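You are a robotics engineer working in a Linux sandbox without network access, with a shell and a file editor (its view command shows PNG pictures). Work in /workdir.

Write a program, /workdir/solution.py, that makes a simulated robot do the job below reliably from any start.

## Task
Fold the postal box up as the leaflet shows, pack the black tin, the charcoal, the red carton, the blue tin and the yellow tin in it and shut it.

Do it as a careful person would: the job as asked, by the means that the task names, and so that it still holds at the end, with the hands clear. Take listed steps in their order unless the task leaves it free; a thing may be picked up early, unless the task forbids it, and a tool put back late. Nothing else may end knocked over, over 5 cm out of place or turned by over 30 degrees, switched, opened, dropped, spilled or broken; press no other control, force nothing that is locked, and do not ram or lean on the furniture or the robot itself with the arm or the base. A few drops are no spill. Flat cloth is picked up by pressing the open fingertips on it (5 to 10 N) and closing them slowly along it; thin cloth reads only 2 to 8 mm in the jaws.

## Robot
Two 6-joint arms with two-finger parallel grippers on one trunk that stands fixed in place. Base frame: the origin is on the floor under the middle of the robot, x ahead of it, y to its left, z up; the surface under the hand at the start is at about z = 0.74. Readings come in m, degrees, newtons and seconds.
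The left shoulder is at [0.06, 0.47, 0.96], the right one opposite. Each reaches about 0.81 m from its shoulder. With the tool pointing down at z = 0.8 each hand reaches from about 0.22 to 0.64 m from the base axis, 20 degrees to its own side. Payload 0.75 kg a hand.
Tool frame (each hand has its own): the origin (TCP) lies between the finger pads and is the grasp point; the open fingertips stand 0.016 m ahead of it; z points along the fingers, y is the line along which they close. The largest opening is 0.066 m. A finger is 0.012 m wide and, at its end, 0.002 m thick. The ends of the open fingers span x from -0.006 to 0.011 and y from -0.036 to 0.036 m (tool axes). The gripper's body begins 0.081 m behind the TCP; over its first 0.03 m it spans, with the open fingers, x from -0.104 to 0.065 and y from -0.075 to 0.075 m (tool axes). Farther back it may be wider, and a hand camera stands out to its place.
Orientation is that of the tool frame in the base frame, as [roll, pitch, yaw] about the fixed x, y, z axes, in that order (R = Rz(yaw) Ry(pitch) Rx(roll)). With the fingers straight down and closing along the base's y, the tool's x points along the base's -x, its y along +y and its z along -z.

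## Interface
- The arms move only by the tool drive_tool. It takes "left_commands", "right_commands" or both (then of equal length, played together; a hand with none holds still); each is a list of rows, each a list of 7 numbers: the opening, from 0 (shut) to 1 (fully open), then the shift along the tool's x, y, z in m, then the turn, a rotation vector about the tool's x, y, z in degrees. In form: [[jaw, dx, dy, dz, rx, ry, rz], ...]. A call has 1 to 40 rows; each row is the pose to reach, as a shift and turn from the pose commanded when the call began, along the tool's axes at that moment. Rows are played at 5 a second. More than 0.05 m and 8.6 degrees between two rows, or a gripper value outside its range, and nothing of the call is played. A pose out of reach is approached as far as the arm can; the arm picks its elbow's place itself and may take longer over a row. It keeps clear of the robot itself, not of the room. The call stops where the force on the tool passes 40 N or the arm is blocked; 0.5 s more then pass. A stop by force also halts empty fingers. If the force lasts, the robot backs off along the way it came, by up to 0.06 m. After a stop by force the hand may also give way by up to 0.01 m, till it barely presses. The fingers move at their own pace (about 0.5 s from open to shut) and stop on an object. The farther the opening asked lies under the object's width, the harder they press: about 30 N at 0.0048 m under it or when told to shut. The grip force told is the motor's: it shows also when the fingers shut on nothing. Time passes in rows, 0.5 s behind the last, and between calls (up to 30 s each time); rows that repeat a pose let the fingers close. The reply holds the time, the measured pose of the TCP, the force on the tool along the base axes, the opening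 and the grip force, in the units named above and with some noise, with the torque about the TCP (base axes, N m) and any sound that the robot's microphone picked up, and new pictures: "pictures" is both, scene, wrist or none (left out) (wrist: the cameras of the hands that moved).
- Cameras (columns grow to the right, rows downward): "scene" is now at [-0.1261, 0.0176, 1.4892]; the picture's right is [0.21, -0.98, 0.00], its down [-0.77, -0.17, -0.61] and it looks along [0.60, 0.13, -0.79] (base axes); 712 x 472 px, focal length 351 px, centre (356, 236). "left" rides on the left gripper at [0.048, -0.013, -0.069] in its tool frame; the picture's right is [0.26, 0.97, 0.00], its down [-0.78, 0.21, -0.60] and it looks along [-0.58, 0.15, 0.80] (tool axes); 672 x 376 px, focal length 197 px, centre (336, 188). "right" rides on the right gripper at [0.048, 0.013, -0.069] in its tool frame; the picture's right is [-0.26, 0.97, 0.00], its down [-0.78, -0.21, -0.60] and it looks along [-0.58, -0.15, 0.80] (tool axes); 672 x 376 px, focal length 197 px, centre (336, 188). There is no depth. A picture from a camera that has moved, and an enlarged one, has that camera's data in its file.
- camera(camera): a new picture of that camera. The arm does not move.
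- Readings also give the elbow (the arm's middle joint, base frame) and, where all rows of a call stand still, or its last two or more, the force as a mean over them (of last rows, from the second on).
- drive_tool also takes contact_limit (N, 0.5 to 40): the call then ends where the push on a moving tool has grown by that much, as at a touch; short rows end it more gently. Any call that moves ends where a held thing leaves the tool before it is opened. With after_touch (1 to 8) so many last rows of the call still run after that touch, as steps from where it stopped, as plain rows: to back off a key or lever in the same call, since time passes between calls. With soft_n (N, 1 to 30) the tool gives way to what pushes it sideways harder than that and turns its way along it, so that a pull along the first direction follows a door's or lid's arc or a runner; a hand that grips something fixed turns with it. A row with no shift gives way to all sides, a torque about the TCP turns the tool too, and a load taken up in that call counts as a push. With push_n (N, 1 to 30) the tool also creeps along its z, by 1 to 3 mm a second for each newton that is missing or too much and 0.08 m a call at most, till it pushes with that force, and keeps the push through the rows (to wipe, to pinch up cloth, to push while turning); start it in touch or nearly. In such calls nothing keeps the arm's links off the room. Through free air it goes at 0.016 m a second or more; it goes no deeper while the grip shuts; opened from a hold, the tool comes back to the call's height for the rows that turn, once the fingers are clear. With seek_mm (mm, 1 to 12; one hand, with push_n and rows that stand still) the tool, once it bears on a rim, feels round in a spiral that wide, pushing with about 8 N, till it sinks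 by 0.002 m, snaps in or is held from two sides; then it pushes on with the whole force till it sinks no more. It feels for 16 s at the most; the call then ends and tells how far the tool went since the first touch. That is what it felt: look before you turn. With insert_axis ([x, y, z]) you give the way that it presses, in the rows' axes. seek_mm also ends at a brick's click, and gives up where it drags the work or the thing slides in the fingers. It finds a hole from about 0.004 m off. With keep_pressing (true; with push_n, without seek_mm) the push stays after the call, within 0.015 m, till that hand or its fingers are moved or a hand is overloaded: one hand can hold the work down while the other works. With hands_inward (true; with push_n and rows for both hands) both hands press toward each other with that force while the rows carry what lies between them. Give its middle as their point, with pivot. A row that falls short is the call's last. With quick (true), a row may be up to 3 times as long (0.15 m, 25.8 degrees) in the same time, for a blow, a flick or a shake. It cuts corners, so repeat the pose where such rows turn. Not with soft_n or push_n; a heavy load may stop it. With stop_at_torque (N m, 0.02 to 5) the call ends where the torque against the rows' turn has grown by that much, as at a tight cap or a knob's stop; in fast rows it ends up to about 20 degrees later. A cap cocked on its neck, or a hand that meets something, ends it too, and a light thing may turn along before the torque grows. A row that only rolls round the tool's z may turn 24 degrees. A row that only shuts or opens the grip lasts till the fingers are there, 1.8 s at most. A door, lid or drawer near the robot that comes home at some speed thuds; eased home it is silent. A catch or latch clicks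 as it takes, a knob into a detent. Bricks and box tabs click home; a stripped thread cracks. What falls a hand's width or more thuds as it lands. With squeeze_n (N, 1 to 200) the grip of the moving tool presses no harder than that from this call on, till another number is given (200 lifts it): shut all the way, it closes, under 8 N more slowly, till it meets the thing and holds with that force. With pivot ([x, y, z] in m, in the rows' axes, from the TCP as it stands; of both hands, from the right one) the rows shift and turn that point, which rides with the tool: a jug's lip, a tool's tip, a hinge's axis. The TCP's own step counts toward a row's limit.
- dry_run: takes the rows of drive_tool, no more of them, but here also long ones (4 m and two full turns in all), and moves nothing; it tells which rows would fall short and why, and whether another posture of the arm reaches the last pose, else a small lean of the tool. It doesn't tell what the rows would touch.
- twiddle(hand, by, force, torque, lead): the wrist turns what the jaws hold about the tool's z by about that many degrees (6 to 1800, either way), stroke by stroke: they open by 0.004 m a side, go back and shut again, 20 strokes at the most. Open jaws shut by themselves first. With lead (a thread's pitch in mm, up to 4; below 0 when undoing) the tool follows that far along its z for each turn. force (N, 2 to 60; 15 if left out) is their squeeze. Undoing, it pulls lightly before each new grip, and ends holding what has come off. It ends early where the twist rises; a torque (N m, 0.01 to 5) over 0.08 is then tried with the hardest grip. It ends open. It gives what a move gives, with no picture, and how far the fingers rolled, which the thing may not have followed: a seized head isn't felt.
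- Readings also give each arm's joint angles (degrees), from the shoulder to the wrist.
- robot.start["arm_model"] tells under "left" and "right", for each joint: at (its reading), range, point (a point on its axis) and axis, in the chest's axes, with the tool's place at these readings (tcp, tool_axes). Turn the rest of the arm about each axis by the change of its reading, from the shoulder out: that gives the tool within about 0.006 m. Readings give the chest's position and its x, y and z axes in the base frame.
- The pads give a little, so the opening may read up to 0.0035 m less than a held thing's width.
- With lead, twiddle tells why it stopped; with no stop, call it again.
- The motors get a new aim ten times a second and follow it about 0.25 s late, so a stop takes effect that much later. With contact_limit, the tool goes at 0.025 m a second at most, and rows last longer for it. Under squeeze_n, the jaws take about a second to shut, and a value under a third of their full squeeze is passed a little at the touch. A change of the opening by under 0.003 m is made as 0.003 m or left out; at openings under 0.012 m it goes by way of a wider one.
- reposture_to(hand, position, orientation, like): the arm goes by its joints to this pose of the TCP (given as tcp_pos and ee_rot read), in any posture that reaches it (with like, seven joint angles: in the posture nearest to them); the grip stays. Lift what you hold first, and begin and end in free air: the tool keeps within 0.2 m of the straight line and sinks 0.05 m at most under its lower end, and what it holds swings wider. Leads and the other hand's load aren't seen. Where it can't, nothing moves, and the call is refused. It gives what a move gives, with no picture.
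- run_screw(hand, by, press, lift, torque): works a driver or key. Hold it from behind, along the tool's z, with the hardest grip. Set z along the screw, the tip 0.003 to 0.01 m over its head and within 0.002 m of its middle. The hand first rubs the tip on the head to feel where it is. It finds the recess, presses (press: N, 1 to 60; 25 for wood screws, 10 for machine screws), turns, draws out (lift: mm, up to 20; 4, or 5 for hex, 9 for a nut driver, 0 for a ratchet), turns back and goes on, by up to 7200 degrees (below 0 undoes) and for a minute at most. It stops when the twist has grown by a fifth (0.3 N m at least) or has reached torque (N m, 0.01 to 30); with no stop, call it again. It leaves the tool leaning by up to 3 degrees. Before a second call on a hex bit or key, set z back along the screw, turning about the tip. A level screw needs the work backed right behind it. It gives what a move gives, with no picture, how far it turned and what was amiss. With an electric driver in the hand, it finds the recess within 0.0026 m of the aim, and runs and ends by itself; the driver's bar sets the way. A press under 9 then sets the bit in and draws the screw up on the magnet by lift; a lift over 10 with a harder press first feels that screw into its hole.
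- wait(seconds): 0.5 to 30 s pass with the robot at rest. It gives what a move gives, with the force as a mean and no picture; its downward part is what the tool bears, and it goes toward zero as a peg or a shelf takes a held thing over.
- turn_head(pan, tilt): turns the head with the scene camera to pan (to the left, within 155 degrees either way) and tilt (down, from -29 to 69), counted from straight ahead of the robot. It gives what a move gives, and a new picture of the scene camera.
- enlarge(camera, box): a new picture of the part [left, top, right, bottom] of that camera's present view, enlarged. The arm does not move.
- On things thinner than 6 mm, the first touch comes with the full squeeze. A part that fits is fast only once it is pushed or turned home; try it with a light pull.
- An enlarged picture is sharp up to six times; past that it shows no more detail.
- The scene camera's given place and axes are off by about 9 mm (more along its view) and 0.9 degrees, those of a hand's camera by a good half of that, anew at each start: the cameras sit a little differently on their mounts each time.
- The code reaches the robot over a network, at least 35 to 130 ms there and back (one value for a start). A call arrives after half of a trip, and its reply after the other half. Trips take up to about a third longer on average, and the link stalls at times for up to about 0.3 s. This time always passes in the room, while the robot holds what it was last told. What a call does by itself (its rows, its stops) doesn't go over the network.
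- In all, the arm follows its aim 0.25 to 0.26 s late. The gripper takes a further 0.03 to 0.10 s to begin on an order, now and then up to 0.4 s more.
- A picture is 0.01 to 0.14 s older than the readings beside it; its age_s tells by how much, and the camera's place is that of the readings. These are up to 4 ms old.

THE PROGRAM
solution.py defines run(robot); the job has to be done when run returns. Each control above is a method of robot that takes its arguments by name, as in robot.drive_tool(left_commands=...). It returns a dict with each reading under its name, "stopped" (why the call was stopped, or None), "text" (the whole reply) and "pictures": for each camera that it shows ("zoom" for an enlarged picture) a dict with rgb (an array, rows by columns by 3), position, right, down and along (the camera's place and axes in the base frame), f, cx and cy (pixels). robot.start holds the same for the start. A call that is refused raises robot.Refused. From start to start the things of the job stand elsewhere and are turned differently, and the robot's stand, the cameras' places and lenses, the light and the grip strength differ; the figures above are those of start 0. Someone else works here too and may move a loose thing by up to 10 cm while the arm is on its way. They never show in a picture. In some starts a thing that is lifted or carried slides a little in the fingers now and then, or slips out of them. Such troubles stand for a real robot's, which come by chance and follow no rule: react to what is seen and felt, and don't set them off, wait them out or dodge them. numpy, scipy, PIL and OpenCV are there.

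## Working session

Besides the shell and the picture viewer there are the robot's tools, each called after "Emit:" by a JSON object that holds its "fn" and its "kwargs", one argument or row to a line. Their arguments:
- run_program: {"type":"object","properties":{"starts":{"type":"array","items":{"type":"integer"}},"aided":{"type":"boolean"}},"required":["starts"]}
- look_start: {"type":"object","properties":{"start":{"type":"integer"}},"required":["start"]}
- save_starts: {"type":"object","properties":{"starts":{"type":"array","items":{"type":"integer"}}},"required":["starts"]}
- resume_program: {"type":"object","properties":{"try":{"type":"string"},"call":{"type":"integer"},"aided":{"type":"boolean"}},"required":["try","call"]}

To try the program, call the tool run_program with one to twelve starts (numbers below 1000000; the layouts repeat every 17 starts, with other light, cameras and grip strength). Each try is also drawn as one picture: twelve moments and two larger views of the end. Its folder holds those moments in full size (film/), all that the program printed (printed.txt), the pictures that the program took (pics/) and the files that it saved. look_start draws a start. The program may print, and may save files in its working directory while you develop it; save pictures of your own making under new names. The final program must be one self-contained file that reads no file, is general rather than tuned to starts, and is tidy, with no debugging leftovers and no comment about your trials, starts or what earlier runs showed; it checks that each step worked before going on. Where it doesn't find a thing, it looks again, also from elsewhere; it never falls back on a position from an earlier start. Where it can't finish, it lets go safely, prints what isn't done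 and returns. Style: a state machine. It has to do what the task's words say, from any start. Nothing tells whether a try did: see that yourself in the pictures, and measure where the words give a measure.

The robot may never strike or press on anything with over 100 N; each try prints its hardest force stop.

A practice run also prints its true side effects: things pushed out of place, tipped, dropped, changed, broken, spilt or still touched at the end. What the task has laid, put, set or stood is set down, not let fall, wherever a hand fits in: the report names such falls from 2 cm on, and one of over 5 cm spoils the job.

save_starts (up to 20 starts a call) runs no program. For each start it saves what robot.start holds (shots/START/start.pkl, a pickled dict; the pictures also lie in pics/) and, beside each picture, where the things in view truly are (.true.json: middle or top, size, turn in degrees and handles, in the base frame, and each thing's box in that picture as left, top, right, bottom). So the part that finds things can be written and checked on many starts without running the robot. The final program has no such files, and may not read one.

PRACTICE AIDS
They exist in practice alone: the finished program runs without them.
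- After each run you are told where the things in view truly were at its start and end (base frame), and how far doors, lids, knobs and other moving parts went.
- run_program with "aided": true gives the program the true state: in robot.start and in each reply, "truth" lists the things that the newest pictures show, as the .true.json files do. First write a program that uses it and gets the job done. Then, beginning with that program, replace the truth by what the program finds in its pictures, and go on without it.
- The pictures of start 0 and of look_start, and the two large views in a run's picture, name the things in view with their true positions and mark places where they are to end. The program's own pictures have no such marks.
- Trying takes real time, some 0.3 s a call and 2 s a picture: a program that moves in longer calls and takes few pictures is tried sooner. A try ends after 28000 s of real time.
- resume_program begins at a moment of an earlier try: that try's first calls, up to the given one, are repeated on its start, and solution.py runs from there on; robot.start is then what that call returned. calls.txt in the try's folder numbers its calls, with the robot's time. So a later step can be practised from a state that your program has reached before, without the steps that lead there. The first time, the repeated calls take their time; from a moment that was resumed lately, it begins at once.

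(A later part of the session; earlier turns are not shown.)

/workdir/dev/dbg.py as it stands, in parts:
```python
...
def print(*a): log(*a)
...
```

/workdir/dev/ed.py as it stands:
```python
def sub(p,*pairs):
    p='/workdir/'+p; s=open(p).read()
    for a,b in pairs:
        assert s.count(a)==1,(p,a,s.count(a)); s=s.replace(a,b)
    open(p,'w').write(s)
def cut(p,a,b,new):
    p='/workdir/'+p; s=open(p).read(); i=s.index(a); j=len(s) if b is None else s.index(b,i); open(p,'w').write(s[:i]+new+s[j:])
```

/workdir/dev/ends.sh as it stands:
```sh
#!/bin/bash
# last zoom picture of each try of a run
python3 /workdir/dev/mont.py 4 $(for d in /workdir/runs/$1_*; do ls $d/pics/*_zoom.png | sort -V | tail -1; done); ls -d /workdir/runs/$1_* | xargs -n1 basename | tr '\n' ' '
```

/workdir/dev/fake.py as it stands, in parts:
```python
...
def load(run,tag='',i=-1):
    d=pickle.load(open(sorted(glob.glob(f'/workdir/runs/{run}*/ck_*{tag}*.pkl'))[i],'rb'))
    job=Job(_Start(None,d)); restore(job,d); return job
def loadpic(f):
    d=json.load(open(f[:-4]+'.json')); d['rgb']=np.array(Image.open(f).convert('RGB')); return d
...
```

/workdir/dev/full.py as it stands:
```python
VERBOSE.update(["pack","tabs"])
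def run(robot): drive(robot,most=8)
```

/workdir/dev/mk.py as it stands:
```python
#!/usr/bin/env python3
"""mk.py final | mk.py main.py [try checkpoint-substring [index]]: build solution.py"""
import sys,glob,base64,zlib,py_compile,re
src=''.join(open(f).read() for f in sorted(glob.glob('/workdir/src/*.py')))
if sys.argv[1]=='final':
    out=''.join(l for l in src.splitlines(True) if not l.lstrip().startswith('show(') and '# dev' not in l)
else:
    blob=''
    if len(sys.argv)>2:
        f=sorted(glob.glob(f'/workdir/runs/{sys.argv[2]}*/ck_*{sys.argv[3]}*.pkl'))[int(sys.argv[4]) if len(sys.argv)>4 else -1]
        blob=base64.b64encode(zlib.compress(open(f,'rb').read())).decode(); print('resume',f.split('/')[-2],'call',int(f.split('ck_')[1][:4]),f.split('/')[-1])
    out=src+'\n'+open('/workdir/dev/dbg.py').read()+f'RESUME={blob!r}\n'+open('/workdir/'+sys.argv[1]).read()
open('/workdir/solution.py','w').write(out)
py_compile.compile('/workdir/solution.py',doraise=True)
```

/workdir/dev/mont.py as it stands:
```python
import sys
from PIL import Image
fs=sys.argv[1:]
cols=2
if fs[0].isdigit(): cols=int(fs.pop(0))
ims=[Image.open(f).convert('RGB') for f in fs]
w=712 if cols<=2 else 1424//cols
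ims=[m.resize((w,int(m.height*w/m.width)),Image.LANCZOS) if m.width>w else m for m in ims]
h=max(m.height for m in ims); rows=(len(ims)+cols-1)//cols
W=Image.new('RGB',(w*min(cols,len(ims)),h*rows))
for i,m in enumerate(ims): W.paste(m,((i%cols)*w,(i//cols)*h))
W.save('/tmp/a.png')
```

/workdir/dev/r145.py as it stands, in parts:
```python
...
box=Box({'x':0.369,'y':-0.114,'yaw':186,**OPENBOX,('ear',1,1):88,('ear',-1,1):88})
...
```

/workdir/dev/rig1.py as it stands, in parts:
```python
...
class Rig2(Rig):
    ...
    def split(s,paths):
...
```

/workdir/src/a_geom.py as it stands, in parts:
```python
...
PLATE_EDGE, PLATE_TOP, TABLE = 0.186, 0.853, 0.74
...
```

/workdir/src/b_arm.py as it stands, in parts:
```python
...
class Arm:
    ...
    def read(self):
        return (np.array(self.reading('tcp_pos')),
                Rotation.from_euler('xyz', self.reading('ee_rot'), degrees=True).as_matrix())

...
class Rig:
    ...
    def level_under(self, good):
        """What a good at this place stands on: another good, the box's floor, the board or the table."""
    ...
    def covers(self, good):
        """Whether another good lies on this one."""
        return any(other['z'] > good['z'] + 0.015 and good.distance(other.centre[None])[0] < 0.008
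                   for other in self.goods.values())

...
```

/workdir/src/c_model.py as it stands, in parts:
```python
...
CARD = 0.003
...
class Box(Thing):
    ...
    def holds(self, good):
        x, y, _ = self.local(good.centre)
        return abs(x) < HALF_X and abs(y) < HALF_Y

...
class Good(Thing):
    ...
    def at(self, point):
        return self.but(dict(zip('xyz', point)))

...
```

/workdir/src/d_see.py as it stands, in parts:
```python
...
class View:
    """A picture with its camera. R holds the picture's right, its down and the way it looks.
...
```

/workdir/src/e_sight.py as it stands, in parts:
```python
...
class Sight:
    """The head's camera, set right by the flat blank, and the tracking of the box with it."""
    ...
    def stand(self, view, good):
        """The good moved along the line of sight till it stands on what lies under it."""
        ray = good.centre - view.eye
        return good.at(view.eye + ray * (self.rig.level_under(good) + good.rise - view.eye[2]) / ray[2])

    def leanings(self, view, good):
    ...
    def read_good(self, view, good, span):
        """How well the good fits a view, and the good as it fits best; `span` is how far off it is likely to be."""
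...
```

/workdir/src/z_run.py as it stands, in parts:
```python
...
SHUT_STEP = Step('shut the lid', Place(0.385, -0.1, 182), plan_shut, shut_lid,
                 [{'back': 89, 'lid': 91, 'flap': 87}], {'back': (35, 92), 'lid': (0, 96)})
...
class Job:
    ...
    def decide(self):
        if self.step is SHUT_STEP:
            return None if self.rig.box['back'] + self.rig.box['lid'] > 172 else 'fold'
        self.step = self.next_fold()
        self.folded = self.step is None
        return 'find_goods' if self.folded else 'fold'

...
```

```bash
cd /workdir && ls runs/094_start119/pics | tail -8; ls runs/094_start119 | tail -30 | tr '\n' ' '; cat dev/t124.py | head -30; grep -n "ODD" runs/094_start119/log.txt runs/098_*/log.txt | cut -c1-150 | head -30
```

```text
909_zoom.json
909_zoom.png
910_zoom.json
910_zoom.png
911_zoom.json
911_zoom.png
914_left.json
914_left.png
ck_0449_decide.pkl ck_0465_decide.pkl ck_0476_decide.pkl ck_0495_decide.pkl ck_0512_decide.pkl ck_0538_decide.pkl ck_0558_decide.pkl ck_0573_decide.pkl ck_0593_decide.pkl ck_0608_decide.pkl ck_0628_decide.pkl ck_0643_decide.pkl ck_0666_decide.pkl ck_0685_decide.pkl ck_0704_decide.pkl ck_0715_decide.pkl ck_0728_decide.pkl ck_0748_decide.pkl ck_0759_decide.pkl ck_0780_decide.pkl ck_0799_decide.pkl ck_0818_decide.pkl ck_0840_decide.pkl ck_0851_decide.pkl film film.png log.txt pics printed.txt solution.py exec(open('/workdir/dev/h1.py').read())
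job=load('098_start124','052'); rig=job.rig; s=job.sight
def zview(f): return View(loadpic(f),s.grey,*s.pose)
ims=[]
for n,bx in ((576,None),(598,(0.331,-0.069,179.7))):
    if bx: rig.box=rig.box.but(dict(zip(('x','y','yaw'),bx)))
    v=zview(f'runs/098_start124/pics/{n}_zoom.png'); t0=time.time()
    f,g=s.read_good(v,rig.goods['red carton'],0.3); print(f,g(0,0,g.height/2),g['yaw'],g['roll'],time.time()-t0)
    ims.append(draw(v,g))
sheet(ims)
runs/094_start119/log.txt:249:   ODD ['yellow tin tilt 20 z 0.756']
runs/094_start119/log.txt:252:   ODD ['yellow tin tilt 20 z 0.756']
runs/094_start119/log.txt:274:   ODD ['yellow tin tilt 0 z 0.774']
runs/094_start119/log.txt:292:   ODD ['yellow tin tilt 0 z 0.774']
runs/094_start119/log.txt:309:   ODD ['yellow tin tilt 0 z 0.774']
runs/094_start119/log.txt:326:   ODD ['yellow tin tilt 0 z 0.774']
runs/094_start119/log.txt:346:   ODD ['yellow tin tilt 0 z 0.774']
runs/094_start119/log.txt:363:   ODD ['yellow tin tilt 0 z 0.774']
runs/094_start119/log.txt:382:   ODD ['yellow tin tilt 0 z 0.774']
runs/094_start119/log.txt:402:   ODD ['yellow tin tilt 0 z 0.774']
runs/094_start119/log.txt:421:   ODD ['yellow tin tilt 0 z 0.774']
runs/094_start119/log.txt:440:   ODD ['yellow tin tilt 0 z 0.774']
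runs/094_start119/log.txt:458:   ODD ['yellow tin tilt 0 z 0.774']
runs/094_start119/log.txt:475:   ODD ['yellow tin tilt 0 z 0.774']
runs/098_start117/log.txt:158:   ODD ['charcoal tilt 172 z 0.756']
runs/098_start117/log.txt:169:   ODD ['charcoal tilt 180 z 0.753']
runs/098_start117/log.txt:181:   ODD ['charcoal tilt 180 z 0.753']
runs/098_start117/log.txt:194:   ODD ['charcoal tilt 180 z 0.753']
runs/098_start117/log.txt:210:   ODD ['charcoal tilt 180 z 0.753', 'yellow tin tilt 180 z 0.75']
runs/098_start117/log.txt:225:   ODD ['charcoal tilt 180 z 0.753', 'yellow tin tilt 180 z 0.753']
runs/098_start122/log.txt:216:   ODD ['yellow tin tilt 21 z 0.757']
runs/098_start123/log.txt:144:   ODD ['black tin tilt 10 z 0.756']
runs/098_start123/log.txt:147:   ODD ['black tin tilt 10 z 0.756']
runs/098_start123/log.txt:156:   ODD ['black tin tilt 10 z 0.756']
runs/098_start123/log.txt:165:   ODD ['black tin tilt 10 z 0.756']
runs/098_start123/log.txt:194:   ODD ['charcoal tilt 9 z 0.757']
runs/098_start123/log.txt:200:   ODD ['charcoal tilt 9 z 0.757']
runs/098_start123/log.txt:203:   ODD ['charcoal tilt 9 z 0.757']
runs/098_start124/log.txt:185:   ODD ['red carton tilt 42 z 0.776']
runs/098_start124/log.txt:193:   ODD ['red carton tilt 41 z 0.776']
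```

```bash
cd /workdir && python3 - <<'EOF'
exec(open('dev/ed.py').read())
sub('src/e_sight.py',('''        ray = good.centre - view.eye
        return good.at(view.eye + ray * (self.rig.level_under(good) + good.rise - view.eye[2]) / ray[2])
''','''        def at(level):
            ray = good.centre - view.eye
            return good.at(view.eye + ray * (level + good.rise - view.eye[2]) / ray[2])

        return at(self.rig.level_under(at(TABLE + CARD)))
'''))
EOF
python3 dev/r145.py | grep -v "^ " 
cat > dev/greg.py <<'EOF'
"""regression of find_goods on saved checkpoints: old vs new stand()"""
exec(open('/workdir/dev/h1.py').read())
import os,re
log=lambda *a: None
def old_stand(self, view, good):
    ray = good.centre - view.eye
    return good.at(view.eye + ray * (self.rig.level_under(good) + good.rise - view.eye[2]) / ray[2])
new_stand=Sight.stand; n=0
for d in sorted(sum((glob.glob(f'/workdir/runs/{r}*') for r in sys.argv[1:]),[])):
    enl=[int(l.split()[0]) for l in open(d+'/calls.txt') if 'enlarge' in l]
    zooms=sorted(glob.glob(d+'/pics/*_zoom.png'),key=lambda f:int(f.split('/')[-1].split('_')[0]))
    if len(enl)!=len(zooms): print(d,'mismatch',len(enl),len(zooms)); continue
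    for i,ck in enumerate(sorted(glob.glob(d+'/ck_*decide.pkl'))):
        c=int(ck.split('ck_')[1][:4]); res=[]
        if c+1 not in enl: continue
        for st in (old_stand,new_stand):
            job=load(d.split('/')[-1],'decide',i); s=job.sight; Sight.stand=st
            if job.rig.box['flap']<45 or job.step is SHUT_STEP: break
            v=View(loadpic(zooms[enl.index(c+1)]),s.grey,*s.pose); out={}
            for g in sorted(job.rig.goods.values(), key=lambda good: (job.rig.box.holds(good), -good['z'])):
                if not job.rig.covers(g):
                    f,h=s.read_good(v,g,0.3); out[g.name]=f,h
                    if f>0.25: job.rig.goods[g.name]=h
            res.append(out)
        if len(res)==2:
            n+=1
            for k in res[0]:
                (f0,a),(f1,b)=res[0][k],res[1].get(k,(0,None))
                if b is None or np.linalg.norm(a.centre-b.centre)>0.002 or b['z']>0.76: print(d[-12:],c,k,f'{f0:.2f}',a.centre,f'{f1:.2f}',b and b.centre)
print(n,'views')
EOF
timeout 560 python3 dev/greg.py 094 098 2>&1 | grep -v "^ " | tail -30
```

```text
agree 0.78271604 [ 0.004 -0.003 -0.005]
[ 0.369 -0.117] 185.9 front=90 top=90 inner=90 back=40 lid=10 flap=66 sideN=90 earNf=90 earNb=88 wingN=92 sideF=90 earFf=90 earFb=88 wingF=92 0.5837324
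black tin 0.53 [-0.027  0.036  0.003] -3.2462783987730006 False 0 True
charcoal 0.71 [-0.062  0.033  0.003] -4.029987650141749 False 0 True
black tin 0.53 [-0.027  0.036  0.003] -3.2490875380130433 False 0 True
charcoal 0.71 [-0.062  0.033  0.003] -4.029987650141749 False 0 True
black tin 0.53 [-0.027  0.036  0.003] -3.256005985088848 False 0.0 True
charcoal 0.71 [-0.062  0.033  0.003] -4.029987650141749 False 0 True
094_start115 521 red carton 0.47 [0.347 0.02  0.776] 0.47 [0.347 0.02  0.776]
094_start119 666 yellow tin 0.52 [0.359 0.008 0.764] 0.52 [0.359 0.008 0.764]
094_start119 685 blue tin 0.15 [0.343 0.006 0.764] 0.15 [0.343 0.006 0.764]
094_start119 818 yellow tin 0.47 [0.368 0.008 0.764] 0.47 [0.382 0.009 0.743]
098_start124 523 red carton 0.71 [ 0.328 -0.019  0.769] 0.71 [ 0.328 -0.019  0.769]
098_start124 535 red carton 0.65 [ 0.301 -0.021  0.769] 0.65 [ 0.301 -0.021  0.769]
098_start124 544 red carton 0.70 [ 0.301 -0.021  0.769] 0.70 [ 0.301 -0.021  0.769]
098_start124 553 red carton 0.78 [ 0.302 -0.021  0.769] 0.78 [ 0.302 -0.021  0.769]
098_start124 564 red carton 0.78 [ 0.3   -0.01   0.769] 0.78 [ 0.3   -0.01   0.769]
098_start124 573 red carton 0.78 [ 0.299 -0.01   0.769] 0.78 [ 0.299 -0.01   0.769]
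098_start124 582 red carton 0.78 [ 0.3   -0.01   0.769] 0.78 [ 0.3   -0.01   0.769]
098_start124 622 red carton 0.77 [0.295 0.018 0.772] 0.77 [0.295 0.018 0.772]
098_start124 631 red carton 0.76 [0.295 0.018 0.772] 0.76 [0.295 0.018 0.772]
098_start124 640 red carton 0.77 [0.295 0.018 0.772] 0.77 [0.295 0.018 0.772]
098_start124 651 red carton 0.69 [0.292 0.029 0.772] 0.69 [0.292 0.029 0.772]
098_start124 660 red carton 0.76 [0.293 0.029 0.772] 0.76 [0.293 0.029 0.772]
138 views
```

```bash
cd /workdir && python3 - <<'EOF' 2>&1 | grep -v "^ "
exec(open('/workdir/dev/h1.py').read())
for t in ('0666','0685','0799','0818','0840'):
    job=load('094_start119',t); print(t,{n:g.centre for n,g in job.rig.goods.items() if n in('blue tin','yellow tin')})
EOF
grep -n -E "blue tin|yellow tin" runs/094_start119/log.txt | grep err | sed -n '3,30p' | cut -c1-110
```

```text
0666 {'blue tin': array([0.358, 0.006, 0.743]), 'yellow tin': array([0.358, 0.006, 0.764])}
0685 {'blue tin': array([ 0.113, -0.058,  0.74 ]), 'yellow tin': array([0.374, 0.009, 0.743])}
0799 {'blue tin': array([ 0.33 , -0.002,  0.743]), 'yellow tin': array([0.38 , 0.008, 0.743])}
0818 {'blue tin': array([ 0.33 , -0.003,  0.743]), 'yellow tin': array([0.38 , 0.004, 0.743])}
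0840 {'blue tin': array([ 0.332, -0.001,  0.743]), 'yellow tin': array([0.38 , 0.008, 0.743])}
23:   blue tin [0.303 0.176 0.748] yaw -180 err [ -8.   -4.2 -10. ] -4 tilt 0
25:   yellow tin [0.278 0.105 0.748] yaw -180 err [ -8.3  -3.  -10. ] -4 tilt 0
218:   blue tin [0.314 0.143 0.748] yaw -179 err [ -8.9  -4.1 -10. ] -4 tilt 0
231:   blue tin in box [ -7. -38.   3.] yaw 0 err [-10.2  -3.3 -10. ] -6 tilt 0
246:   blue tin in box [ -7. -38.   3.] yaw 0 err [-10.2  -3.3 -10. ] -6 tilt 0
248:   yellow tin [0.289 0.068 0.74 ] yaw -179 err [ -4.9  -2.1 -16. ] -6 tilt 20
271:   blue tin [ 0.113 -0.058  0.74 ] yaw -174 err [-255.5  -67.   -13. ] -6 tilt 0
273:   yellow tin in box [-24. -40.   3.] yaw -0 err [  5.5  -1.9 -31. ] -6 tilt 0
289:   blue tin in box [ 14. -30.   3.] yaw 0 err [-30.3 -13.6 -10. ] -6 tilt 0
291:   yellow tin in box [-24. -40.   3.] yaw -0 err [  5.6  -1.8 -31. ] -6 tilt 0
306:   blue tin in box [ 18. -33.   3.] yaw 0 err [-34.4 -10.5 -10. ] -6 tilt 0
308:   yellow tin in box [-29. -38.   3.] yaw -0 err [ 11.  -3. -31.] -6 tilt 0
323:   blue tin in box [ 17. -31.   3.] yaw 0 err [-33.8 -12.3 -10. ] -6 tilt 0
325:   yellow tin in box [-24. -40.   3.] yaw -0 err [  5.5  -1.9 -31. ] -6 tilt 0
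343:   blue tin in box [ 20. -32.   3.] yaw 0 err [-38.1 -10.6 -10. ] -5 tilt 0
345:   yellow tin in box [-25. -38.   3.] yaw -0 err [  5.7  -2.6 -31. ] -5 tilt 0
360:   blue tin in box [ 19. -35.   3.] yaw 0 err [-37.2  -8.3 -10. ] -5 tilt 0
362:   yellow tin in box [-30. -38.   3.] yaw -0 err [ 10.  -2. -31.] -5 tilt 0
379:   blue tin in box [ 22. -31.   3.] yaw 0 err [-39.3 -11.7 -10. ] -5 tilt 0
381:   yellow tin in box [-30. -38.   3.] yaw -0 err [ 10.  -2. -31.] -5 tilt 0
399:   blue tin in box [ 21. -33.   3.] yaw 0 err [-38.9 -10.4 -10. ] -5 tilt 0
401:   yellow tin in box [-30. -38.   3.] yaw -0 err [  9.  -1. -31.] -4 tilt 0
418:   blue tin in box [ 21. -33.   3.] yaw 0 err [-38.8 -10.7 -10. ] -5 tilt 0
420:   yellow tin in box [-29. -34.   3.] yaw -0 err [  9.  -5. -31.] -4 tilt 0
437:   blue tin in box [ 19. -34.   3.] yaw 0 err [-36.9  -9.5 -10. ] -5 tilt 0
439:   yellow tin in box [-30. -38.   3.] yaw -0 err [  9.  -1. -31.] -4 tilt 0
455:   blue tin in box [ 14. -40.   3.] yaw 0 err [-33.2  -1.1 -10. ] -5 tilt 0
457:   yellow tin in box [-33. -33.   3.] yaw -0 err [ 11.  -3. -31.] -3 tilt 0
```

```bash
cd /workdir && python3 dev/mk.py dev/full.py
```

```text
(no output)
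```

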